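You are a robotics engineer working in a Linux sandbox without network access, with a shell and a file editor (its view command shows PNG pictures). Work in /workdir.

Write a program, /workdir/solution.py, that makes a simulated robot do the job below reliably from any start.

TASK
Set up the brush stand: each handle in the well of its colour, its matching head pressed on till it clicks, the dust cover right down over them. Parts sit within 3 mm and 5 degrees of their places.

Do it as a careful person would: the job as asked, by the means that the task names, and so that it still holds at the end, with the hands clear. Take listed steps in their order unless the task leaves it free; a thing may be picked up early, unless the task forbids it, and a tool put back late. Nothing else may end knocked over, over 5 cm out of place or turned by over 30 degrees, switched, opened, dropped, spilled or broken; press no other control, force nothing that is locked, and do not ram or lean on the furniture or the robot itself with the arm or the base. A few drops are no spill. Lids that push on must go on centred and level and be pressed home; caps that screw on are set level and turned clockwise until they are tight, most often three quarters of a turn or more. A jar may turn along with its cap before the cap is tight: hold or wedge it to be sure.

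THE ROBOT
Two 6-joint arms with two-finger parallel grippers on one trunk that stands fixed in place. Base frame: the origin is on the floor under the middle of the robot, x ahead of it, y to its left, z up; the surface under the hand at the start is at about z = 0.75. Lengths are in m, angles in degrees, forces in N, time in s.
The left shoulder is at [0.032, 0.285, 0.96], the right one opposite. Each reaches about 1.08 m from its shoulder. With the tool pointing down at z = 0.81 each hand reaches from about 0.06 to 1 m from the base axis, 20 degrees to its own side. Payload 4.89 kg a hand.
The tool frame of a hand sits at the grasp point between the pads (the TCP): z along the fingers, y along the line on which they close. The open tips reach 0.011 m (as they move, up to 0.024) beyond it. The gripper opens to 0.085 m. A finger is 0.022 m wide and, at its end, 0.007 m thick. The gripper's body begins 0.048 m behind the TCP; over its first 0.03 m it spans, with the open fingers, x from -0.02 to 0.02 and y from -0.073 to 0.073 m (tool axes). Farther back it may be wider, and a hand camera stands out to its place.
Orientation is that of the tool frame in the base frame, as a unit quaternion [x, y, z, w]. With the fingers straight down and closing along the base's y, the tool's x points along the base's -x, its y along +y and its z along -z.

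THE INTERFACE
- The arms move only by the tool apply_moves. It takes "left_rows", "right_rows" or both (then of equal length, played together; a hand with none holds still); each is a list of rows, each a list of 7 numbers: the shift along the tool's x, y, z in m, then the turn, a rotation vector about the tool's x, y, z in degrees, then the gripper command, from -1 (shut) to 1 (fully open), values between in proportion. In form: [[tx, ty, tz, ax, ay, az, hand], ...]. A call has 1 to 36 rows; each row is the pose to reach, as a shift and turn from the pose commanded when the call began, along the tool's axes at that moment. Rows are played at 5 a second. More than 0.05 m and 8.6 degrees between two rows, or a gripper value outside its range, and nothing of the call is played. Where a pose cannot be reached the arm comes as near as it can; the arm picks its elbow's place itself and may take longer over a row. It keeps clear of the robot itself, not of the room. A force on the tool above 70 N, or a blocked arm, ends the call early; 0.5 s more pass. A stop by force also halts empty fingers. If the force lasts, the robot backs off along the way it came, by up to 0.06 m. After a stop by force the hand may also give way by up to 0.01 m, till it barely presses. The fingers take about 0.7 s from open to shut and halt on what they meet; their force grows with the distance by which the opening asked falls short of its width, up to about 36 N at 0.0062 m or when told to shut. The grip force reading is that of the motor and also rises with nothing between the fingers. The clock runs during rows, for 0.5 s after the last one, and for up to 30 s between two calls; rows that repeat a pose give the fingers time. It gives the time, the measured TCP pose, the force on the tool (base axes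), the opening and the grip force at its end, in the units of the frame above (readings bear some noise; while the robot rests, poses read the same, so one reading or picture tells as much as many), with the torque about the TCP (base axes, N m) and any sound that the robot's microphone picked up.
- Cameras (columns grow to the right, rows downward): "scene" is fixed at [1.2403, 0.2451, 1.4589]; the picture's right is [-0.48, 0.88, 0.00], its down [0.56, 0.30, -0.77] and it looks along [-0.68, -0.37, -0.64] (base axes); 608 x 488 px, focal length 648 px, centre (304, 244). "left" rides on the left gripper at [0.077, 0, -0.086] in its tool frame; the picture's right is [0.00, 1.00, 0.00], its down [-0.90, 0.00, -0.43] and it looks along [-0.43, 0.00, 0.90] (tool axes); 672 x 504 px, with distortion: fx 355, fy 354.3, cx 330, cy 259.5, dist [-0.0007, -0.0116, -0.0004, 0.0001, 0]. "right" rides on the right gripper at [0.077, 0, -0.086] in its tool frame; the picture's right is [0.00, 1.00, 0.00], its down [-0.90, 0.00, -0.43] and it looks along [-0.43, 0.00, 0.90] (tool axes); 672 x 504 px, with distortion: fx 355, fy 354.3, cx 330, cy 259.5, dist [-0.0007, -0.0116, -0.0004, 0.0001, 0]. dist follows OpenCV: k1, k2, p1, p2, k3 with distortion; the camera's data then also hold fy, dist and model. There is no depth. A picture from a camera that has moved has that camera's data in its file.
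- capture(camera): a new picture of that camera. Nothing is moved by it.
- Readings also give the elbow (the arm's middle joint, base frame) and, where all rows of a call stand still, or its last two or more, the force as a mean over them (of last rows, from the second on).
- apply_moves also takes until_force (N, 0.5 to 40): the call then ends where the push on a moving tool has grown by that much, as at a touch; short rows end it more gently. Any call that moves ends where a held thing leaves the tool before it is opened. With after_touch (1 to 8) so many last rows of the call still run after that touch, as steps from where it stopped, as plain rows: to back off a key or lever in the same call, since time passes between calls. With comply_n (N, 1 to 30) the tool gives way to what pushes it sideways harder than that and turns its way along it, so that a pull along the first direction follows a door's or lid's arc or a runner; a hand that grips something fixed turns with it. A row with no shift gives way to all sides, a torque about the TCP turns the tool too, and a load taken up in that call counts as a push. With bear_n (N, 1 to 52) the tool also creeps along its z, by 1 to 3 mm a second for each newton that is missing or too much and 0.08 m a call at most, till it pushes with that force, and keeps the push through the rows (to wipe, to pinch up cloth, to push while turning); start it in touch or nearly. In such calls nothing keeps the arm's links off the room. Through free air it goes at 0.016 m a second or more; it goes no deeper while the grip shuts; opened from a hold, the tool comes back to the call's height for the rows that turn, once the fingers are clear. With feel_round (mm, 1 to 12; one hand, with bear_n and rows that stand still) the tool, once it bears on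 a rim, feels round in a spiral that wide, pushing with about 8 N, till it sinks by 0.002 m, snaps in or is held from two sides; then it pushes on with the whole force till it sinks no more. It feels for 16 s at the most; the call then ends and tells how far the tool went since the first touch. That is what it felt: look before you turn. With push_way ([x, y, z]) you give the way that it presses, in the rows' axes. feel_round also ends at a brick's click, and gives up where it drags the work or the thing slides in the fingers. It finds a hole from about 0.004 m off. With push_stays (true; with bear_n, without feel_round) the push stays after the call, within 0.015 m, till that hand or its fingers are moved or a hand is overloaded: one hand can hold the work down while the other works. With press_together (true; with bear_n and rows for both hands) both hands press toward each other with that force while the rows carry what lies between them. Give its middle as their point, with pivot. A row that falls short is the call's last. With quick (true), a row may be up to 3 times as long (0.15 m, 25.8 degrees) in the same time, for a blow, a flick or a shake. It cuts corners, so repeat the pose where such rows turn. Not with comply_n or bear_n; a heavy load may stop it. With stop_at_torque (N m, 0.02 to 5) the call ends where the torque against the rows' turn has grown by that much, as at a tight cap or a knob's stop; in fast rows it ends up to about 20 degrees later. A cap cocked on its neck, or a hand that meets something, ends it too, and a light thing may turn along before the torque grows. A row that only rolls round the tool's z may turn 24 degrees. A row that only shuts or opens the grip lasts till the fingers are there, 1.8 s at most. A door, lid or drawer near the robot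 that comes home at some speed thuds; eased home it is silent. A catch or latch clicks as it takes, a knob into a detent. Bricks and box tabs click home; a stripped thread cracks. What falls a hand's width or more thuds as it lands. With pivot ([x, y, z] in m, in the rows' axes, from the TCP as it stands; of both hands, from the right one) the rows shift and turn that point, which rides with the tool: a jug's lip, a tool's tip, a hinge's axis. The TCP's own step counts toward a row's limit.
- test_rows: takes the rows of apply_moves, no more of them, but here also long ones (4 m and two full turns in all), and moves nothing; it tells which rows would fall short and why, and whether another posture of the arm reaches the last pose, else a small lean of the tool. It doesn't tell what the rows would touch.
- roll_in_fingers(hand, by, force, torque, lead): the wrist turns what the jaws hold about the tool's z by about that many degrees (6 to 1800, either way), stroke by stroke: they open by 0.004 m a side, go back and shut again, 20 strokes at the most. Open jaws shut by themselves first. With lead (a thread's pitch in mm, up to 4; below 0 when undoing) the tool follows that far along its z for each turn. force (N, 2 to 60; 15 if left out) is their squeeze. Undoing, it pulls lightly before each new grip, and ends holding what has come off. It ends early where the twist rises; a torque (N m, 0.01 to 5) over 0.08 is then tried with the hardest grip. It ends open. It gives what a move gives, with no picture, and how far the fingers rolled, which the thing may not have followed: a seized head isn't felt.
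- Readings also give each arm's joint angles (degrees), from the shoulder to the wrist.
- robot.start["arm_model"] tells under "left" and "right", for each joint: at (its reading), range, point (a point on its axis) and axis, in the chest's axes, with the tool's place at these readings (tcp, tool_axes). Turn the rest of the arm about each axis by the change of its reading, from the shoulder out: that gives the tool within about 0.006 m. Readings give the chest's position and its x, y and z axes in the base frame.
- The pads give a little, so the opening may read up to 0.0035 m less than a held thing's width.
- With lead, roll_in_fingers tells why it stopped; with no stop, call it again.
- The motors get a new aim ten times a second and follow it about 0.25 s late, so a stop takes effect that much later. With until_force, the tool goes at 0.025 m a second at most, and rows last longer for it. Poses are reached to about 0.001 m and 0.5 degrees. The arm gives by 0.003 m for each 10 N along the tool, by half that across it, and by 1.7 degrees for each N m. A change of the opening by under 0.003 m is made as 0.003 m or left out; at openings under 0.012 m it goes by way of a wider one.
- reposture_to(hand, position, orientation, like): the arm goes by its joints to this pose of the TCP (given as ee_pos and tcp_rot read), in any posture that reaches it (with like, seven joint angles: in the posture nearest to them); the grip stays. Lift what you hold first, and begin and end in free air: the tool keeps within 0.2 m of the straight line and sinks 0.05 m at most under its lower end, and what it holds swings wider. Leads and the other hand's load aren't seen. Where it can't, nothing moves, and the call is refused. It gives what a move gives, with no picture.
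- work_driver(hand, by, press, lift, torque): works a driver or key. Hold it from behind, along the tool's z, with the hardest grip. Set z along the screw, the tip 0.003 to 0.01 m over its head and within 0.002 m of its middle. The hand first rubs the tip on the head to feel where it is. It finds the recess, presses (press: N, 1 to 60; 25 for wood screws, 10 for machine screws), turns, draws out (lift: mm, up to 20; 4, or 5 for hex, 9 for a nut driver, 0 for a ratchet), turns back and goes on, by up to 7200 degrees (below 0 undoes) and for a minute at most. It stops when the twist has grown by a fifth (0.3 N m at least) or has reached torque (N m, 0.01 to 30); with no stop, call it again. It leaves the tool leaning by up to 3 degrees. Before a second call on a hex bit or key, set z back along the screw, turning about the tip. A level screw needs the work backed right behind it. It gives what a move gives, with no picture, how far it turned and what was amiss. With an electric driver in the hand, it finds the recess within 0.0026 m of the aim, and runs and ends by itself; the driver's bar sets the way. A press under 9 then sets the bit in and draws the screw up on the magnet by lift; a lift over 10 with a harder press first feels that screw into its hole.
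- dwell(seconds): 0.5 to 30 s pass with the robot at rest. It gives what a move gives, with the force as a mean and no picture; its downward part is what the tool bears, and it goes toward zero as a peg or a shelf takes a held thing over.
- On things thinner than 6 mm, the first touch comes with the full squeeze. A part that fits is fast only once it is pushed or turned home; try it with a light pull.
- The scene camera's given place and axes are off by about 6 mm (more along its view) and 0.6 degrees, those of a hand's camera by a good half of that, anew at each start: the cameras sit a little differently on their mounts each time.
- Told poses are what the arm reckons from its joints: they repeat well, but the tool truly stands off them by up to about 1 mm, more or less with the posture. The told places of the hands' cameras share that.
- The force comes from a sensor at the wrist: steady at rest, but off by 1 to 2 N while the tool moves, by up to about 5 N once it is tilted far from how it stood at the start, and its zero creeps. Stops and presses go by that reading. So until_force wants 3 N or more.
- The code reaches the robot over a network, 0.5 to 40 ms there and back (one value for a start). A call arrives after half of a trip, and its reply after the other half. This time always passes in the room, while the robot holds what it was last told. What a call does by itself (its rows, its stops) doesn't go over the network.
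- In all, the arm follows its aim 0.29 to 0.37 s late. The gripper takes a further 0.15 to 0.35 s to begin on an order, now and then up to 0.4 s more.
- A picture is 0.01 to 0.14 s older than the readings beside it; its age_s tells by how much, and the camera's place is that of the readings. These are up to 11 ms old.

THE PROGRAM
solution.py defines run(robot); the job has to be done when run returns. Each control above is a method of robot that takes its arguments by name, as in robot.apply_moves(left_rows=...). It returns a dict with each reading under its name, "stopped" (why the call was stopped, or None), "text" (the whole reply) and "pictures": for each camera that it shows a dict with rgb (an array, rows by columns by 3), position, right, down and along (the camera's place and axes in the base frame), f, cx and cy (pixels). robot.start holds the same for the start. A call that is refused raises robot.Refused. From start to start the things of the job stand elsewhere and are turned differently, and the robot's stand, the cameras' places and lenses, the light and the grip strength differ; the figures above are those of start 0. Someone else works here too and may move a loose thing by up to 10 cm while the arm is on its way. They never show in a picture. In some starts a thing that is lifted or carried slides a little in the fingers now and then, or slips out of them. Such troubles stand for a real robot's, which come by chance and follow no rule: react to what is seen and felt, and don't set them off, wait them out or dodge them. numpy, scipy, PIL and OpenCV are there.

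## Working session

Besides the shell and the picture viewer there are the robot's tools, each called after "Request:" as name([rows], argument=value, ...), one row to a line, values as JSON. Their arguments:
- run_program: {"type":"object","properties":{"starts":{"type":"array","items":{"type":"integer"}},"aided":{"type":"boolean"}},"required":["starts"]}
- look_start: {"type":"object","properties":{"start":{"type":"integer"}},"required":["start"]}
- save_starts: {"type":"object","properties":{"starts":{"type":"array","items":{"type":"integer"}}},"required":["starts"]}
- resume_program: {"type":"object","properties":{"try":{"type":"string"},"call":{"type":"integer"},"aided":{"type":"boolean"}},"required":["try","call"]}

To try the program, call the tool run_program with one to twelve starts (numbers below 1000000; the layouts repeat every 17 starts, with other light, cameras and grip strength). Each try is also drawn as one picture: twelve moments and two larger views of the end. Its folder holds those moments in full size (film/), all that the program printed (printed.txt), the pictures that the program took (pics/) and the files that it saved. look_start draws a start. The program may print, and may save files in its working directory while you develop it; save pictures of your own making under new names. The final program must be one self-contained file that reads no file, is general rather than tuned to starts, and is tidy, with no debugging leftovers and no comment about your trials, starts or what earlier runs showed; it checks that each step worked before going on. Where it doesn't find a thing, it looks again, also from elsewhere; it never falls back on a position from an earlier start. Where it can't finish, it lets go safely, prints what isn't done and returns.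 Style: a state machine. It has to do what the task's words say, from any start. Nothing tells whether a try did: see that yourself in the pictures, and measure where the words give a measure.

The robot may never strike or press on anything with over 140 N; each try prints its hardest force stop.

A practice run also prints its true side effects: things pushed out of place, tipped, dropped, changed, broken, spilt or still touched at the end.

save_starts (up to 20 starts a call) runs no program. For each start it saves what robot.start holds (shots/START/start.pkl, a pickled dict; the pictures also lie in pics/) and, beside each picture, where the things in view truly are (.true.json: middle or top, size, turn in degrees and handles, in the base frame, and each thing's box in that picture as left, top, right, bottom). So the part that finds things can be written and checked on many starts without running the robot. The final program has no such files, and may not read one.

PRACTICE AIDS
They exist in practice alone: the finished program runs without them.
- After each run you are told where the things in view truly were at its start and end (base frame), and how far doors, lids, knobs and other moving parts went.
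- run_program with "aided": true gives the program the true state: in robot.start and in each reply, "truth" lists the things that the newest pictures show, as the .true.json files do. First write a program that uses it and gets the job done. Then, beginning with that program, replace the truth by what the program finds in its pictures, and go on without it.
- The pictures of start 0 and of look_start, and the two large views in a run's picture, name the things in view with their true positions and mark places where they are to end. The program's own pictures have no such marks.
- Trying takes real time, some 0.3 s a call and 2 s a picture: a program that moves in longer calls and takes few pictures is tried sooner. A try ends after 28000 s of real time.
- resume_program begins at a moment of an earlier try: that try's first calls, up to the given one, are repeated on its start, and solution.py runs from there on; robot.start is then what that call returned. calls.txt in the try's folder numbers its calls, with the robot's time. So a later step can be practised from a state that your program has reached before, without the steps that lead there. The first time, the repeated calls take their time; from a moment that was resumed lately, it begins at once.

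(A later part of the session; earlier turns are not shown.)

View /workdir/view/a.png

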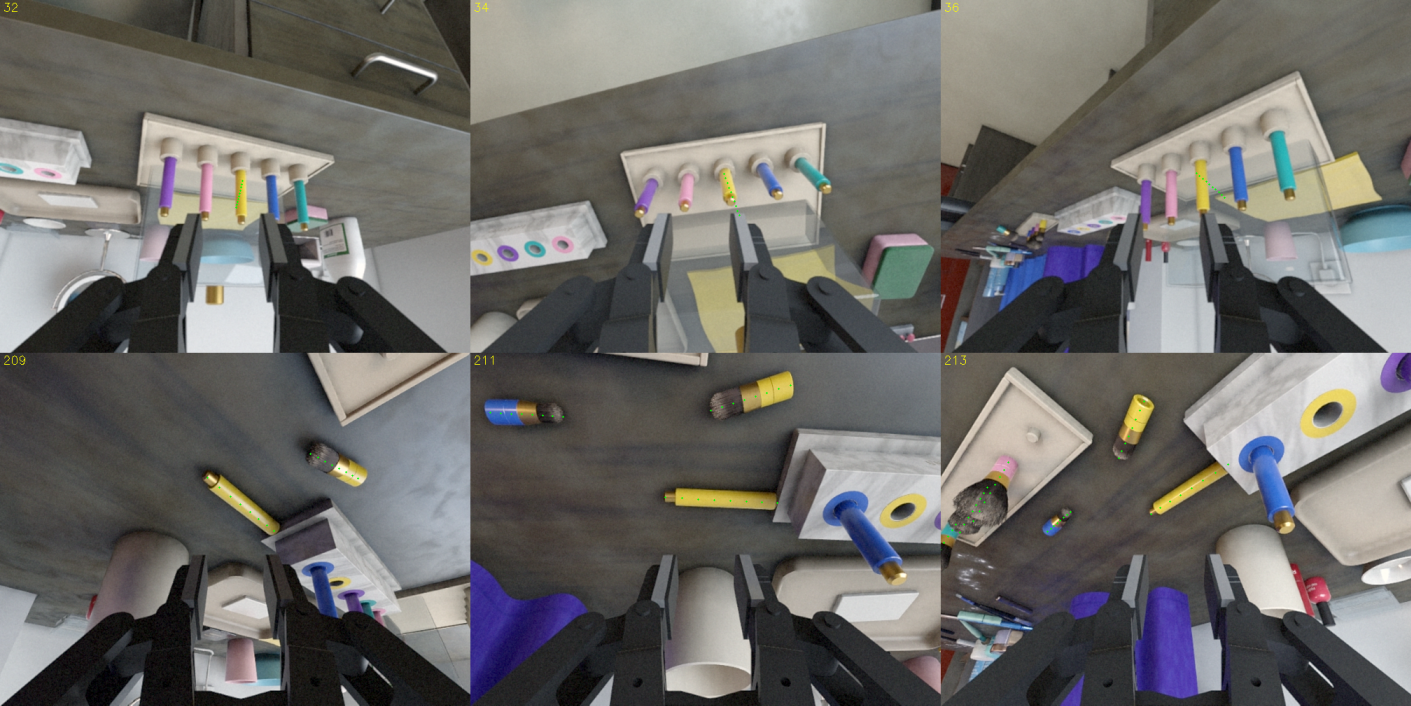

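```bash
cd /workdir/dev; wc -l p*.py; cat p10_head.py p20_robot.py
```

```text
   138 p10_head.py
    96 p20_robot.py
   153 p30_vision.py
   124 p35_stand.py
   251 p40_rods.py
   208 p45_boxes.py
   176 p50_room.py
   236 p60_arm.py
   232 p70_plan.py
   479 p80_job.py
  2093 total
"""Set up the brush stand: handles into their wells, heads onto the handles, the cover over them."""
import itertools
from collections import Counter, namedtuple
from dataclasses import dataclass, field, replace
from functools import lru_cache

import cv2
import numpy as np
from scipy.optimize import least_squares, linear_sum_assignment
from scipy.spatial.transform import Rotation as Rot

UP = np.array([0.0, 0.0, 1.0])
TABLE_Z = 0.75

# Colours of the things of the job. Yellow is wide enough to take in gold, which it resembles in warm light.
Tint = namedtuple("Tint", "hue width saturation edge_hue")
TINTS = {"blue": Tint(222, 19, 0.3, 222), "yellow": Tint(48, 19, 0.36, 48), "purple": Tint(268, 20, 0.28, 268),
         "teal": Tint(178, 22, 0.3, 182), "pink": Tint(332, 27, 0.13, 310), "gold": Tint(35, 9, 0.36, 39)}
COLOURS = ("blue", "yellow", "purple", "teal", "pink")

# Their sizes, in m.
STAND_HEIGHT, WELL_PITCH, WELL_DEPTH, RING_RADIUS = 0.042, 0.038, 0.030, 0.0134
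BLOCK_SIZE, FLANGE_SIZE = (0.196, 0.052), (0.214, 0.070)
BOARD_SIZE, BOARD_FLOOR, BOARD_RIM, PEG_TOP, PEG_PITCH = (0.220, 0.060), 0.008, 0.0105, 0.016, 0.042
HANDLE_BOARD_SIZE, CUPS_AHEAD = (0.235, 0.170), 0.051
COVER_SIZE, COVER_HEIGHT, KNOB_RADIUS, KNOB_HEIGHT = (0.204, 0.060), 0.148, 0.012, 0.022
COVER_INSETS = [(0.0024, 0.0024, 0.0005), (0.006, 0.006, 0.004)]


@dataclass(frozen=True)
class Shape:
    """A turned part: a coloured body, then a gold piece, then (on a head) the bristles."""
    kind: str
    colour: str
    radius: float
    body_end: float
    gold_end: float
    gold_radius: float
    length: float
    tuft_radius: float = 0.0

    def __str__(self):
        return "dust cover" if self.kind == "cover" else f"{self.colour} {self.kind}"


HANDLES = {colour: Shape("handle", colour, 0.0064, 0.0775, 0.0867, 0.004, 0.087) for colour in COLOURS}
HEADS = {colour: Shape("head", colour, 0.007, 0.018, 0.0285, ferrule, length, tuft)
         for colour, ferrule, length, tuft in [
             ("blue", 0.0053, 0.041, 0.0052), ("yellow", 0.007, 0.047, 0.0075), ("purple", 0.0078, 0.049, 0.0105),
             ("teal", 0.0082, 0.055, 0.0125), ("pink", 0.0082, 0.060, 0.0155)]}
KNOB = Shape("cover", "gold", KNOB_RADIUS, KNOB_HEIGHT, KNOB_HEIGHT, KNOB_RADIUS, KNOB_HEIGHT)


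# ---------------------------------------------------------------- geometry

def unit(v):
    v = np.asarray(v, float)
    return v / np.maximum(np.linalg.norm(v, axis=-1, keepdims=True), 1e-12)


def dot(a, b):
    return np.sum(a * b, axis=-1, keepdims=True)


def heading(degrees):
    angle = np.radians(degrees)
    return np.stack([np.cos(angle), np.sin(angle), np.zeros_like(angle)], axis=-1)


def azimuth(v):
    return float(np.degrees(np.arctan2(v[1], v[0])))


def wrap(degrees, period=360.0):
    return (degrees + period / 2) % period - period / 2


def angle_between(a, b):
    return float(np.degrees(np.arccos(np.clip(unit(a) @ unit(b), -1, 1))))


def turn(axis, degrees):
    return Rot.from_rotvec(unit(axis) * np.radians(degrees)).as_matrix()


def frame_along(axis):
    """Axes whose third is the given one and whose first points as far down as it can."""
    side = unit(np.cross(UP, axis)) if abs(axis[2]) < 0.999 else unit(np.cross(axis, [1.0, 0.0, 0.0]))
    return np.column_stack([np.cross(side, axis), side, axis])


@dataclass
class Rod:
    """A handle, a head or the knob in space: the middle of its lower end and the way from there to its tip."""
    shape: Shape
    base: np.ndarray
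    axis: np.ndarray

    def at(self, s):
        return self.base + np.multiply.outer(s, self.axis)

    @property
    def upright(self):
        return self.shape == KNOB or self.axis[2] > 0.9

    def carried(self, position, rotation):
        """From a tool's axes into the base frame."""
        return Rod(self.shape, position + rotation @ self.base, rotation @ self.axis)

    def relative(self, position, rotation):
        """From the base frame into a tool's axes."""
        return Rod(self.shape, rotation.T @ (self.base - position), rotation.T @ self.axis)


@dataclass
class Slab:
    """Something oblong: the middle of its top, the way of its long side and, if it leans, its own up."""
    centre: np.ndarray
    yaw: float
    up: np.ndarray = field(default_factory=UP.copy, kw_only=True)

    def axes(self):
        along = unit(np.cross(heading(self.yaw + 90), self.up))
        return np.column_stack([along, np.cross(self.up, along), self.up])

    def at(self, along, across=0.0, up=0.0):
        return self.centre + np.stack(np.broadcast_arrays(along, across, up), axis=-1) @ self.axes().T


@dataclass
class Stand(Slab):
    colours: tuple = ()

    def wells(self):
        return self.at(WELL_PITCH * np.arange(-2, 3))

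    def well(self, colour):
        return self.wells()[self.colours.index(colour)]


# ---------------------------------------------------------------- the robot's build

ARM_BASE = np.array([0.06, -0.42, 0.96])
MIRROR = {"right": np.array([1.0, 1.0, 1.0]), "left": np.array([1.0, -1.0, 1.0])}
UPPER_ARM, FOREARM, WRIST_OFFSET, WRIST_LINK, TOOL_LENGTH = 0.425, 0.392, 0.134, 0.1, 0.242
FULL_OPENING, PAD_WIDTH = 0.085, 0.022
ARM_RADII = np.array([0.062, 0.062, 0.095, 0.075, 0.07, 0.07])
CAMERA_PLACE, CAMERA_LEAN = np.array([0.077, 0.0, -0.086]), 25.5

Posture = namedtuple("Posture", "wrist_angles strain balls")


def tool_rotation(yaw, pitch):
    """The tool pointing down, its fingers leaning ahead by pitch (the camera behind them), turned by yaw."""
    ahead, angle = heading(yaw), np.radians(pitch)
    z = ahead * np.sin(angle) - UP * np.cos(angle)
    y = np.cross(UP, ahead)
    return np.column_stack([np.cross(y, z), y, z])


def posture(hand, positions, rotations):
    """How the arm stands at tool poses: angles that give the tool's turn, its strain and balls on its links.

    The strain grows as the arm nears its limits and is infinite beyond them."""
    mirror = MIRROR[hand]
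    x, z = rotations[..., 0] * mirror, rotations[..., 2] * mirror
    wrist = positions * mirror - TOOL_LENGTH * z - ARM_BASE
    distance = np.maximum(np.hypot(wrist[..., 0], wrist[..., 1]), 0.2)
    pan = np.degrees(np.arctan2(wrist[..., 1], wrist[..., 0]) - np.arcsin(WRIST_OFFSET / distance))
    ahead, side = heading(pan), heading(pan + 90)
    lean, swing = np.arctan2(dot(z, ahead), -z[..., 2:]), np.arccos(np.clip(dot(z, side), -1, 1))
    spur = ahead * np.cos(lean) + UP * np.sin(lean)
    roll = np.arctan2(-dot(x, np.cross(z, spur)), -dot(x, spur))
    corner = wrist - WRIST_LINK * spur
    out, high = dot(corner, ahead), corner[..., 2:]
    bend = np.arccos(np.clip((out ** 2 + high ** 2 - UPPER_ARM ** 2 - FOREARM ** 2) / (2 * UPPER_ARM * FOREARM), -1, 1))
    shoulder = np.arctan2(out, high) - np.arctan2(FOREARM * np.sin(bend), UPPER_ARM + FOREARM * np.cos(bend))
    elbow = UPPER_ARM * (ahead * np.sin(shoulder) + UP * np.cos(shoulder))
    forearm_end = corner - WRIST_OFFSET * side
    balls = [wrist, corner] + [forearm_end + part * (elbow - forearm_end) for part in (0, 0.17, 0.34, 0.5)]
    lean, swing, roll, bend, shoulder = (np.degrees(angle[..., 0]) for angle in (lean, swing, roll, bend, shoulder))
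    margins = np.stack([(bend - 14) / 32, (150 - bend) / 15, (170 - np.abs(roll)) / 8,
                        (70 - np.abs(swing - 90)) / 15, (shoulder + bend + lean - 15) / 15]).min(axis=0)
    strain = np.where(margins > 0, (1 - np.clip(margins, 0, 1)) ** 2, np.inf)
    return Posture(np.stack([pan, lean, swing, roll], axis=-1), strain, (np.stack(balls, axis=-2) + ARM_BASE) * mirror)


def rotations_from(hand, wrist_angles):
    """The tool's turn at the angles that posture() gives."""
    pan = wrist_angles[..., 0]
    lean, swing, roll = (np.radians(wrist_angles[..., k:k + 1]) for k in (1, 2, 3))
    ahead, side = heading(pan), heading(pan + 90)
    z = side * np.cos(swing) + np.sin(swing) * (ahead * np.sin(lean) - UP * np.cos(lean))
    spur = ahead * np.cos(lean) + UP * np.sin(lean)
    x, z = -(spur * np.cos(roll) + np.cross(z, spur) * np.sin(roll)) * MIRROR[hand], z * MIRROR[hand]
    return np.stack([x, np.cross(z, x), z], axis=-1)


def tip_depth(opening):
    """How far the fingertips reach beyond the TCP."""
    return 0.024 - 0.013 * (opening / FULL_OPENING) ** 2.5


def finger_boxes(opening):
    """Pad, fingertip, finger and link of each side as boxes (two opposite corners) in the tool frame."""
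    half, tip = opening / 2, tip_depth(opening)
    one = np.array([((-0.011, half, tip - 0.038), (0.011, half + 0.0075, tip)),
                    ((-0.007, half, tip - 0.038), (0.007, half + 0.014, tip - 0.007)),
                    ((-0.014, half + 0.002, tip - 0.059), (0.014, half + 0.030, tip - 0.038)),
                    ((-0.020, 0.010, -0.085), (0.020, max(0.066, half + 0.032), tip - 0.064))])
    return np.concatenate([one, one * [1, -1, 1]])


def box_points(box, spacing):
    """Points on the faces of a box, at most the spacing apart."""
    counts = np.ceil(np.abs(np.subtract(*box)) / spacing).astype(int) + 1
    steps = np.array(list(itertools.product(*[np.linspace(0, 1, n) for n in counts])))
    return box[0] + steps[np.any(steps % 1 == 0, axis=1)] * np.subtract(box[1], box[0])


def finger_corners(opening):
    return [box_points(box, 1.0) for box in finger_boxes(opening)]


@lru_cache(maxsize=None)
def hand_balls(opening):
    """The hand as balls in the tool frame (x, y, z, radius); those far from the fingertips include a margin."""
    parts = [(box_points(box, spacing), margin) for box, (spacing, margin) in
             zip(finger_boxes(opening), [(0.0056, 0.0), (0.0048, 0.0), (0.011, 0.002), (0.021, 0.006)] * 2)]
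    parts.append((box_points(np.array([(-0.056, -0.02, -0.124), (-0.031, 0.02, -0.085)]), 0.021), 0.006))
    camera = [(0.067, -0.098), (0.089, -0.087), (0.1, -0.108), (0.078, -0.119), (0.058, -0.125), (0.045, -0.11)]
    parts.append((np.array([(x, y, z) for x, z in camera for y in (-0.013, 0.013)]), 0.007))
    parts.append((np.outer([-0.115, -0.14, -0.17, -0.2], UP), 0.046))
    return np.concatenate([np.column_stack([points, np.full(len(points), radius)]) for points, radius in parts])
```

```bash
cd /workdir/dev; cat p30_vision.py p35_stand.py
```

```text
# ---------------------------------------------------------------- pictures

class Camera:
    """A hand camera: its mount in the tool frame and its white balance."""

    def __init__(self, picture, position, rotation):
        axes = np.stack([picture["right"], picture["down"], picture["along"]], axis=1)
        self.told_place = rotation.T @ (picture["position"] - position)
        self.told_axes = rotation.T @ axes
        self.correction = np.zeros(6)
        self.gain = np.ones(3, np.float32)

    def mount(self):
        tilt = Rot.from_rotvec(self.correction[3:]).as_matrix()
        return self.told_place + self.correction[:3], tilt @ self.told_axes


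class View:
    """A picture together with the tool pose that it was taken from."""

    def __init__(self, picture, camera, position, rotation, opening):
        self.camera, self.position, self.rotation, self.opening = camera, position, rotation, opening
        self.rgb = picture["rgb"]
        self.focal = np.array([picture["f"], picture.get("fy", picture["f"])], float)
        self.centre = np.array([picture["cx"], picture["cy"]], float)
        self.dist = np.array(picture.get("dist", np.zeros(5)), float)
        self.maps = {}
        self.place_camera()

    def place_camera(self):
        place, axes = self.camera.mount()
        self.eye, self.axes = self.position + self.rotation @ place, self.rotation @ axes

    def project(self, points):
        local = (np.asarray(points, float) - self.eye) @ self.axes
        depth = np.maximum(local[..., 2], 1e-3)
        x, y = np.clip(local[..., 0] / depth, -1.5, 1.5), np.clip(local[..., 1] / depth, -1.5, 1.5)
        k1, k2, p1, p2, k3 = self.dist
        r2 = x * x + y * y
        radial = 1 + r2 * (k1 + r2 * (k2 + r2 * k3))
        bent = np.stack([x * radial + 2 * p1 * x * y + p2 * (r2 + 2 * x * x),
                         y * radial + p1 * (r2 + 2 * y * y) + 2 * p2 * x * y], axis=-1)
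        return bent * self.focal + self.centre

    def rays(self, pixels):
        bent = (np.asarray(pixels, float).reshape(-1, 1, 2) - self.centre) / self.focal
        flat = cv2.undistortPoints(bent, np.eye(3), self.dist).reshape(-1, 2)
        return unit(np.column_stack([flat, np.ones(len(flat))]) @ self.axes.T)

    def at_height(self, pixels, z):
        rays = self.rays(pixels)
        return self.eye + rays * ((z - self.eye[2]) / np.minimum(rays[:, 2], -1e-3))[:, None]

    def cached(self, name, make):
        if name not in self.maps:
            self.maps[name] = np.asarray(make(), np.float32)
        return self.maps[name]

    def balanced(self):
        return self.cached("rgb", lambda: cv2.GaussianBlur(self.rgb * self.camera.gain / 255, (0, 0), 0.7))

    def hsv(self):
        return cv2.split(self.cached("hsv", lambda: cv2.cvtColor(self.balanced(), cv2.COLOR_RGB2HSV)))

    def strength(self, colour):
        """Each pixel's chroma in the colour's direction; being linear, it has its edges in their true places."""
        weights = np.cos(np.radians(TINTS[colour].edge_hue - np.array([0, 120, 240], np.float32)))
        return self.cached(("strength", colour), lambda: self.balanced() @ weights)

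    def mask(self, colour):
        """From 0 to 1: whether each pixel is of the colour."""
        def make():
            tint, (hue, sat, val) = TINTS[colour], self.hsv()
            return (np.exp(-(wrap(hue - tint.hue) / tint.width) ** 4)
                    * ramp(sat, tint.saturation, 1.4 * tint.saturation) * ramp(sat * val, 0.035, 0.07))
        return self.cached(("mask", colour), make)

    def free(self):
        """1 where the camera's own fingers do not hide the room."""
        def make():
            free = np.zeros(self.rgb.shape[:2], np.uint8)
            free[4:-4, 4:-4] = 1
            for corners in finger_corners(self.opening):
                outline = cv2.convexHull(self.project(self.position + corners @ self.rotation.T).astype(np.int32))
                cv2.fillConvexPoly(free, outline, 0)
            return free
        return self.cached("free", make)

    def blobs(self, colour, least_area):
        count, _, stats, centres = cv2.connectedComponentsWithStats((self.mask(colour) > 0.5).astype(np.uint8))
        return [(centres[k], stats[k, cv2.CC_STAT_AREA]) for k in range(1, count)
                if stats[k, cv2.CC_STAT_AREA] >= least_area]


def ramp(x, low, high):
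    return np.clip((x - low) / (high - low), 0, 1)


def sample(image, pixels):
    """The image's values at pixels (any shape), 0 outside."""
    flat = np.asarray(pixels, np.float32).reshape(-1, 2)
    padded = np.concatenate([flat, np.zeros((-len(flat) % 512, 2), np.float32)]).reshape(-1, 512, 2)
    values = cv2.remap(image, padded, None, cv2.INTER_LINEAR, borderMode=cv2.BORDER_CONSTANT)
    return values.reshape(-1, *image.shape[2:])[:len(flat)].reshape(np.shape(pixels)[:-1] + image.shape[2:])


def outline_normals(view, points, tangents, outward):
    """Pixels of points on an outline and its normals there, turned to the side of the outward ways."""
    pixels = view.project(points)
    along = view.project(points + 1e-4 * tangents) - pixels
    normals = unit(np.stack([along[:, 1], -along[:, 0]], axis=1))
    return pixels, normals * np.sign(dot(normals, view.project(points + 1e-4 * outward) - pixels))


def find_edges(image, pixels, normals, reach):
    """Along each outward normal: the pixel where the image falls most steeply, and that fall."""
    steps = np.arange(-reach - 1.5, reach + 1.51, 0.5)
    profile = sample(image, pixels[:, None] + normals[:, None] * steps[:, None])
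    fall = profile[:, :-4] - profile[:, 4:]
    best = np.argmax(fall[:, 1:-1], axis=1) + 1
    rows = np.arange(len(best))
    a, b, c = fall[rows, best - 1], fall[rows, best], fall[rows, best + 1]
    shift = np.clip(0.5 * (a - c) / np.minimum(a - 2 * b + c, -1e-6), -0.5, 0.5)
    edges = pixels + normals * (steps[best + 2] + 0.5 * shift)[:, None]
    return edges, np.where((b >= a) & (b >= c), b, 0.0)


class Plan:
    """A level plane around a point as a grid, to search pictures for flat patterns of known size."""
    STEP = 0.002

    def __init__(self, middle, half_width):
        ticks = np.arange(-half_width, half_width, self.STEP)
        x, y = np.meshgrid(ticks, ticks)
        self.points = np.stack([x, y, np.zeros_like(x)], axis=-1) + middle

    def of(self, view, image):
        return sample(image, view.project(self.points))

    def best(self, image, offsets, weights, yaws):
        """Where and how turned the weighted sum of the image at the offsets (along, across) is greatest."""
        pad = int(np.abs(offsets).max() * 1.5 / self.STEP) + 2
        padded, size = np.pad(image, pad), len(image)
        found = (-np.inf, None, None)
        for yaw in yaws:
            shifts = np.round(offsets @ np.stack([heading(yaw), heading(yaw + 90)]) / self.STEP).astype(int) + pad
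            total = sum(w * padded[y:y + size, x:x + size] for (x, y, _), w in zip(shifts, weights))
            row, column = np.unravel_index(np.argmax(total), total.shape)
            if total[row, column] > found[0]:
                found = (float(total[row, column]), self.points[row, column].copy(), float(yaw))
        return found


# ---------------------------------------------------------------- finding the stand

RING = heading(np.arange(0.0, 360.0, 11.25))


def find_stand(view, top_z, least_rings):
    """The row of five coloured rings on a light ground, anywhere in the picture."""
    plan = Plan(view.at_height(view.centre - [0, 50], top_z)[0], 0.36)
    radius = np.hypot(*np.mgrid[-9:10, -9:10]) * Plan.STEP
    band, around = ((radius > low) & (radius < high) for low, high in [(0.008, 0.0125), (0.0155, 0.0185)])
    band, around = (k.astype(np.float32) / k.sum() for k in (band, around))
    _, sat, val = view.hsv()
    ground = cv2.filter2D(plan.of(view, ramp(val, 0.25, 0.4) * (1 - ramp(sat, 0.2, 0.35))), -1, around)
    rings = []
    for colour in COLOURS:
        mask = plan.of(view, view.mask(colour))
        rings.append(np.maximum(cv2.filter2D(mask, -1, band) - cv2.filter2D(mask, -1, around), 0) * ground)
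    offsets = np.column_stack([WELL_PITCH * np.arange(-2, 3), np.zeros(5)])
    _, centre, yaw = plan.best(np.max(rings, axis=0), offsets, np.ones(5), np.arange(0, 180, 1.5))
    cells = (Stand(centre, yaw).wells() - plan.points[0, 0])[:, :2] / Plan.STEP
    table = np.array([sample(ring.astype(np.float32), cells) for ring in rings]).T
    wells, colours = linear_sum_assignment(-table)
    if np.sum(table[wells, colours] > 0.2) < least_rings:
        return None
    if colours[0] > colours[-1]:
        yaw, colours = yaw + 180, colours[::-1]
    return Stand(centre, yaw, tuple(COLOURS[k] for k in colours))


def ring_edges(view, centre, colour, reach):
    """The points of a ring's outer edge that the picture shows clearly: ways out, pixels and normals."""
    pixels, normals = outline_normals(view, centre + RING_RADIUS * RING, np.cross(UP, RING), RING)
    edges, fall = find_edges(view.strength(colour), pixels, normals, reach)
    good = (fall > max(0.5 * np.percentile(fall, 80), 0.02)) & (sample(view.free(), pixels) > 0.99)
    return RING[good], edges[good], normals[good]


def ring_misfit(view, centre, found, radius=RING_RADIUS):
    ways, edges, normals = found
    return dot(view.project(centre + radius * ways) - edges, normals)[:, 0]


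def fit_stand(views, stand, free_height=False):
    """The stand, moved so that its rings lie on those in the pictures; None where they are not there."""
    def posed(x):
        return Stand(np.array([x[0], x[1], x[2] if free_height else stand.centre[2]]), x[3], stand.colours)

    def misfit(x):
        wells = posed(x).wells()
        rings = [ring_misfit(view, wells[k], ring, x[4]) for view, k, ring in found]
        return np.concatenate(rings + [[10 * (x[2] - stand.centre[2])]])

    x = np.array([*stand.centre, stand.yaw, RING_RADIUS])
    for reach in (6, 4, 2):
        found = [(view, k, ring_edges(view, well, stand.colours[k], reach))
                 for view in views for k, well in enumerate(posed(x).wells())]
        if len({k for _, k, ring in found if len(ring[0]) >= 10}) < 2:
            return None
        x = least_squares(misfit, x, loss="cauchy", f_scale=reach / 5, x_scale=[1e-3, 1e-3, 1e-3, 1, 1e-3]).x
    close = np.abs(misfit(x)) < 1.0
    return posed(x) if close.sum() >= 35 and close.mean() > 0.6 and abs(x[4] - RING_RADIUS) < 0.0015 else None


def ring_centres(view, stand):
    """The pixel of the middle of each ring that is seen whole, by the well's number."""
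    centres = {}
    for k, (well, colour) in enumerate(zip(stand.wells(), stand.colours)):
        x = np.array([*well[:2], RING_RADIUS])
        for reach in (4, 2):
            found = ring_edges(view, np.array([*x[:2], well[2]]), colour, reach)
            if len(found[0]) < 27:
                break
            fit = least_squares(lambda x: ring_misfit(view, np.array([*x[:2], well[2]]), found, x[2]), x,
                                loss="soft_l1", f_scale=0.3)
            x = fit.x
        else:
            if np.sqrt(np.mean(fit.fun ** 2)) < 0.5:
                centres[k] = view.project([*x[:2], well[2]])
    return centres


def balance_white(view, stand):
    """Set the camera's gains so that the stand's top is grey."""
    along, across = np.meshgrid(np.linspace(-0.09, 0.09, 40), [-0.021, -0.018, 0.018, 0.021])
    pixels = view.project(stand.at(along.ravel(), across.ravel()))
    white = np.median(sample(view.rgb.astype(np.float32), pixels[sample(view.free(), pixels) > 0.99]), axis=0)
    view.camera.gain = (white.mean() / white).astype(np.float32)
    view.maps.clear()


def spot_stand(view, top_z):
    """The stand in a picture of a camera whose mount and white balance are not yet known, or None."""
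    gain, stand = view.camera.gain, find_stand(view, top_z, 3)
    if stand:
        balance_white(view, stand)
        stand = find_stand(view, top_z, 5)
    stand = stand and fit_stand([view], stand, free_height=True)
    if not stand:
        view.camera.gain = gain
        view.maps.clear()
    return stand


def calibrate(camera, sightings, stand, stand_slack):
    """Find the camera's mount and the stand from ring centres seen from several sides; None if they disagree.

    The table's stated height is trusted as long as the pictures do not clearly speak against it."""
    def misfit(x):
        camera.correction = x[:6]
        wells, errors = Stand(x[6:9], x[9]).wells(), []
        for view, centres in sightings:
            view.place_camera()
            errors += [view.project(wells[k]) - pixel for k, pixel in centres.items()]
        height = 5 * np.tanh((x[8] - TABLE_Z - STAND_HEIGHT) / 0.003)
        return np.concatenate(errors + [x[:3] * 75, x[3:6] * 40, (x[6:8] - stand.centre[:2]) / stand_slack, [height]])

    start = np.concatenate([camera.correction, stand.centre, [stand.yaw]])
    fit = least_squares(misfit, start, x_scale=[1e-3] * 9 + [1])
    if np.sqrt(np.mean(misfit(fit.x)[:-9] ** 2)) > 0.9:
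        misfit(start)
        return None
    return Stand(fit.x[6:9], fit.x[9], stand.colours)
```

```bash
cd /workdir/dev; cat p40_rods.py
```

```text
# ---------------------------------------------------------------- finding handles and heads

def facing(eye, bases, axes, s):
    """For rods seen from the eye: the way across them toward the eye, the way to their side, and how side-on."""
    sight = unit(eye - bases - s * axes)
    side = np.cross(axes, sight)
    side_on = np.linalg.norm(side, axis=-1)
    side = unit(side)
    return np.cross(side, axes), side, side_on


def behind_tuft(eye, points, shape, bases, axes):
    """Whether a head's own bristles stand between the eye and the points."""
    if not shape.tuft_radius:
        return np.zeros(points.shape[:-1], bool)
    way, to_tuft = unit(eye - points), bases + axes * (shape.length - shape.tuft_radius) - points
    return (dot(way, to_tuft)[..., 0] > 0) & (np.linalg.norm(np.cross(way, to_tuft), axis=-1) < shape.tuft_radius)


def likeness(views, shape, bases, axes):
    """For each supposed place of a rod, how well the pictures show it there: up to 1."""
    bases, axes, r, end = bases[:, None], axes[:, None], shape.radius, shape.body_end
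    first = 0.002 if shape.kind == "head" else 0.038
    body = [(s, angle, r) for s in np.linspace(first, end - 0.002, 4) for angle in (-45, 0, 45)]
    gold = [(s, angle, min(r, shape.gold_radius)) for s in (end + 0.003, end + 0.008) for angle in (-25, 25)]
    beside = [(s, angle, r + 0.003) for s in np.linspace(first, end, 4) for angle in (-90, 90)]
    beyond = [(shape.gold_end + 0.005, angle, r) for angle in (-30, 0, 30)]
    if shape.kind == "head":
        beyond += [(-0.006, angle, r) for angle in (-60, 60, 0)]
    s, angle, radius = np.array(body + gold + beside + beyond).T[..., None]
    body, gold, beside, beyond = np.split(np.arange(len(s)), np.cumsum([len(body), len(gold), len(beside)]))
    scores, weights = [], []
    for view in views:
        toward, side, side_on = facing(view.eye, bases, axes, end / 2)
        points = bases + s * axes + radius * (np.cos(np.radians(angle)) * toward + np.sin(np.radians(angle)) * side)
        pixels = view.project(points)
        seen = (sample(view.free(), pixels) > 0.99) & ~behind_tuft(view.eye, points, shape, bases, axes)

        def share(colour, group):
            values = sample(view.mask(colour), pixels[:, group]) * seen[:, group]
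            return values.sum(axis=1) / np.maximum(seen[:, group].sum(axis=1), 1)

        capped = 0.25 * share("yellow", gold) + 0.15 * (share("gold", gold) - share("gold", body))
        scores.append(share(shape.colour, body) * (0.6 + capped)
                      - 0.6 * share(shape.colour, beside) - 0.4 * share(shape.colour, beyond))
        weights.append(seen[:, body].mean(axis=1) * ramp(side_on[:, 0], 0.25, 0.7))
    weights = np.array(weights) * (0.4 + np.clip(scores, 0, 1))
    return (np.array(scores) * weights).sum(axis=0) / np.maximum(weights.sum(axis=0), 1.2)


def resting_guesses(view, pixel, shape, table_z):
    """Ways in which a rod may stand or lie, given the pixel of the middle of its coloured body."""
    bases, axes = [], []
    if shape.kind == "head":
        standing = [(0.0, 0.008), (0.008, 0.008)]
        lying = itertools.product((0.008, 0.016, 0.027, 0.049), (0, 15), range(0, 360, 20))
    else:
        standing = itertools.product((0.008, 0.012), (0.045, 0.052, 0.06))
        lying = itertools.product((0.007, 0.016, 0.028, 0.049), (-15, 0, 15), range(0, 360, 10))
    for floor, middle in standing:
        bases.append(view.at_height(pixel, table_z + floor + middle)[0] - middle * UP)
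        axes.append(UP)
    for height, rise, yaw in lying:
        axes.append(heading(yaw) * np.cos(np.radians(rise)) + UP * np.sin(np.radians(rise)))
        bases.append(view.at_height(pixel, table_z + height)[0] - axes[-1] * shape.body_end / 2)
    return np.array(bases), np.array(axes)


def polish(views, rod, spread=0.003):
    """The most alike place of a rod near the given one, and its likeness."""
    random, shape, half = np.random.default_rng(0), rod.shape, rod.shape.body_end / 2
    middle, axis = rod.at(half), rod.axis
    for sigma in spread * 0.7 ** np.arange(6):
        middles = middle + random.normal(0, sigma, (120, 3))
        axes = unit(axis + random.normal(0, sigma / (half + 0.015), (120, 3)))
        middles[0], axes[0] = middle, axis
        best = np.argsort(likeness(views, shape, middles - half * axes, axes))[-8:]
        middle, axis = middles[best].mean(axis=0), unit(axes[best].mean(axis=0))
    rod = Rod(shape, middle - half * axis, axis)
    return rod, float(likeness(views, shape, rod.base[None], axis[None])[0])


def second_best(scores):
    """What two pictures agree on, where there are two."""
    return sorted(scores)[-2:][0]


def agreement(views, rod):
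    return second_best([likeness([view, view], rod.shape, rod.base[None], rod.axis[None])[0] for view in views])


def search_rod(views, shape, table_z, last=None):
    """The best match for a rod, where it was last seen or else anywhere in the pictures, or None."""
    if last:
        rod, score = polish(views, last, 0.002)
        if score > 0.65 and agreement(views, rod) > 0.55:
            return rod
    seeds = [(1.0, last)] if last else []
    for view in views:
        for pixel, area in view.blobs(shape.colour, 15):
            distance = np.linalg.norm(view.at_height(pixel, table_z + 0.01)[0] - view.eye)
            full = 2 * shape.radius * (shape.body_end + shape.radius) * (view.focal[0] / distance) ** 2
            if distance < 0.45 and 0.1 < area / full < 3.5:
                bases, axes = resting_guesses(view, pixel, shape, table_z)
                scores = likeness(views, shape, bases, axes)
                for kind in (axes[:, 2] == 1, axes[:, 2] < 1):
                    best = np.argmax(np.where(kind, scores, -1))
                    seeds.append((scores[best], Rod(shape, bases[best], axes[best])))
    seeds.sort(key=lambda seed: -seed[0])
    found = [polish(views, rod) for score, rod in seeds[:8] if score > 0.15]
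    found = [(rod, score) for rod, score in found if score > 0.55 and agreement(views, rod) > 0.42]
    return max(found, key=lambda pair: pair[1], default=[None])[0]


def find_on_spigot(views, seat):
    """A head that sits on its own handle, loosely or pressed home, or None."""
    rod, score = polish(views, Rod(seat.shape, seat.at(0.005), UP))
    error = rod.base - seat.base
    return rod if score > 0.55 and -0.003 < error[2] < 0.012 and np.hypot(*error[:2]) < 0.005 else None


def outline_plan(shape, first):
    """What makes up a rod's outline from s = first on.

    Sides are (s from, s to, radius from, radius to, colour); ends are (s, radius, way, is a free end, colour)."""
    r, end, own = shape.radius, shape.body_end, shape.colour
    sides = [(first + 0.002, end - 0.0015, r, r, own)]
    if shape.kind == "head":
        radii = np.interp([0.2, 0.8], [0, 1], [r, shape.gold_radius])
        sides.append((end + 0.002, shape.gold_end - 0.002, *radii, "yellow"))
        ends = [(0.0, r, -1, True, own), (shape.gold_end if own == "yellow" else end, r, 1, False, own)]
    else:
        sides.append((end + 0.003, shape.gold_end - 0.0015, shape.gold_radius, shape.gold_radius, "yellow"))
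        ends = [(0.0006, r - 0.001, -1, True, own), (shape.gold_end - 0.0005, 0.0033, 1, True, "yellow")]
        ends += [(end, shape.gold_radius, 1, False, own)] * (own != "yellow")
    return sides, [item for item in ends if item[0] >= first]


def first_seen(rod):
    """From where on a rod shows: the foot of a standing handle is hidden in its cup or well."""
    return 0.036 * (rod.shape.kind == "handle" and rod.upright)


def rod_outline(view, rod, first):
    """Points on a rod's outline in a picture, with their tangents, outward ways and colours."""
    toward, side, side_on = facing(view.eye, rod.base, rod.axis, (first + rod.shape.body_end) / 2)
    distance = max(np.linalg.norm(np.cross(view.eye - rod.base, rod.axis)), 0.02)
    sides, ends = outline_plan(rod.shape, first)
    pieces = []
    for (s0, s1, r0, r1, colour), sign in itertools.product(sides, (-1, 1)):
        out = unit(sign * side + r0 / distance * toward)
        for part in np.linspace(0, 1, int(np.clip((s1 - s0) / 0.0013, 3, 16))):
            pieces.append((rod.at(s0 + part * (s1 - s0)) + (r0 + part * (r1 - r0)) * out, rod.axis, out, colour))
    for s, radius, way, free, colour in ends:
        face_shows = free and (view.eye - rod.at(s)) @ rod.axis * way > 0
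        for angle in np.radians(np.linspace(-55, 55, 9)):
            out = np.cos(angle) * toward * (-1 if face_shows else 1) + np.sin(angle) * side
            pieces.append((rod.at(s) + radius * out, np.cross(rod.axis, out), way * rod.axis, colour))
    points, tangents, outward, colours = map(np.array, zip(*pieces))
    seen = ~behind_tuft(view.eye, points, rod.shape, rod.base, rod.axis) & (side_on > 0.3)
    return points[seen], tangents[seen], outward[seen], colours[seen]


def rod_edges(view, rod, first, reach):
    """The points of a rod's outline that the picture shows clearly, with their edge pixels and normals."""
    points, tangents, outward, colours = rod_outline(view, rod, first)
    if len(points) < 6:
        return None
    pixels, normals = outline_normals(view, points, tangents, outward)
    edges, good = pixels.copy(), sample(view.free(), pixels) > 0.99
    for colour in set(colours):
        part = colours == colour
        edges[part], fall = find_edges(view.strength(colour), pixels[part], normals[part], reach)
        good[part] &= (fall > 0.02) & (sample(view.mask(colour), edges[part] - 2.5 * normals[part]) > 0.5)
    return points[good], edges[good], normals[good]


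def fit_rod(views, rod, first=0.0, slack=(0.01, 0.01, 0.01, 1.0, 1.0)):
    """Move a rod until its outline (from s = first on) lies on the pictures' edges.

    slack is the doubt in the given place (across, across, along) and lean. Gives the rod and the doubt that is
    left in its place, or None where the edges are not there."""
    half, origin, frame = (first + rod.shape.body_end) / 2, rod, frame_along(rod.axis)

    def posed(x):
        axis = unit(origin.axis + frame[:, :2] @ x[3:5])
        return Rod(origin.shape, origin.at(half) + frame @ x[:3] - half * axis, axis)

    def misfit(x):
        moved = posed(x)
        swing = Rot.from_rotvec(np.cross(rod.axis, moved.axis)).as_matrix()
        errors = [dot(view.project(moved.base + (points - rod.base) @ swing.T) - edges, normals)[:, 0] + x[5]
                  for view, (points, edges, normals) in found]
        return np.concatenate(errors + [1.5 * x[:5] / slack, 3 * x[5:]])

    def soft(squares):
        """Cauchy's loss for the edges, plain squares for the priors."""
        loss = np.stack([np.log1p(squares), 1 / (1 + squares), -1 / (1 + squares) ** 2])
        loss[:, -6:] = squares[-6:], np.ones(6), np.zeros(6)
        return loss

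    x = np.zeros(6)
    for reach in (7, 4, 2.5):
        found = [(view, edges) for view in views if (edges := rod_edges(view, rod, first, reach))]
        if sum(len(edges[0]) for _, edges in found) < 15:
            return None
        fit = least_squares(misfit, x, loss=soft, f_scale=reach / 3.5, x_scale=[1e-3] * 3 + [0.03] * 2 + [1])
        x, rod = fit.x, posed(fit.x)
    if np.mean(np.abs(fit.fun) < 1.0) < 0.6:
        return None
    return rod, float(np.sqrt(np.linalg.eigvalsh(np.linalg.pinv(fit.jac.T @ fit.jac)[:3, :3])[-1]))


def height_over_support(rod, s):
    """How high the axis of a lying rod is, at s, over its lowest point."""
    shape, level = rod.shape, np.hypot(*rod.axis[:2])
    far = (shape.length - shape.tuft_radius, shape.tuft_radius) if shape.tuft_radius else (shape.body_end, shape.radius)
    return rod.at(s)[2] - min(rod.base[2] - shape.radius * level, rod.at(far[0])[2] - far[1])


def right_way_round(views, rod):
    """A yellow rod looks much the same from either end, but its gold piece is the redder one."""
    s, lead = np.linspace(0.002, 0.007, 4)[:, None], 0.0
    for view in views:
        toward, side, _ = facing(view.eye, rod.base, rod.axis, 0.0)
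        across = 0.004 * toward + np.outer([-0.002, 0.0, 0.002], side)
        pixels = view.project(rod.at(np.array([s, rod.shape.gold_end - s])) + across)
        weights = sample(view.mask("yellow") * view.free(), pixels).prod(axis=0)
        lead += np.sum(weights * np.subtract(*sample(view.hsv()[0], pixels)))
    return rod if lead >= 0 else Rod(rod.shape, rod.at(rod.shape.gold_end), -rod.axis)


def measure_rod(views, rod, table_z):
    """The exact place of a resting rod that is roughly known, or None. What nearly stands, stands plumb."""
    if rod.shape.colour == "yellow" and not rod.upright:
        rod = right_way_round(views, rod)
    first = first_seen(rod)
    fit = fit_rod(views, rod, first)
    if fit is None:
        return None
    rod, middle = fit[0], (first + rod.shape.body_end) / 2
    if angle_between(rod.axis, UP) < (6 if rod.shape.kind == "head" else 1.5):
        plumb = Rod(rod.shape, rod.at(middle) - middle * UP, UP)
        return (fit_rod(views, plumb, first, (0.01, 0.01, 0.01, 1e-4, 1e-4)) or fit)[0]
    if not rod.upright:
        gaps = rod.base[2] - height_over_support(rod, 0.0) - table_z - np.array([0.0, BOARD_FLOOR])
        gap = gaps[np.argmin(np.abs(gaps))]
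        rod.base = rod.base - (gap < 0.002) * gap * UP
    return rod
```

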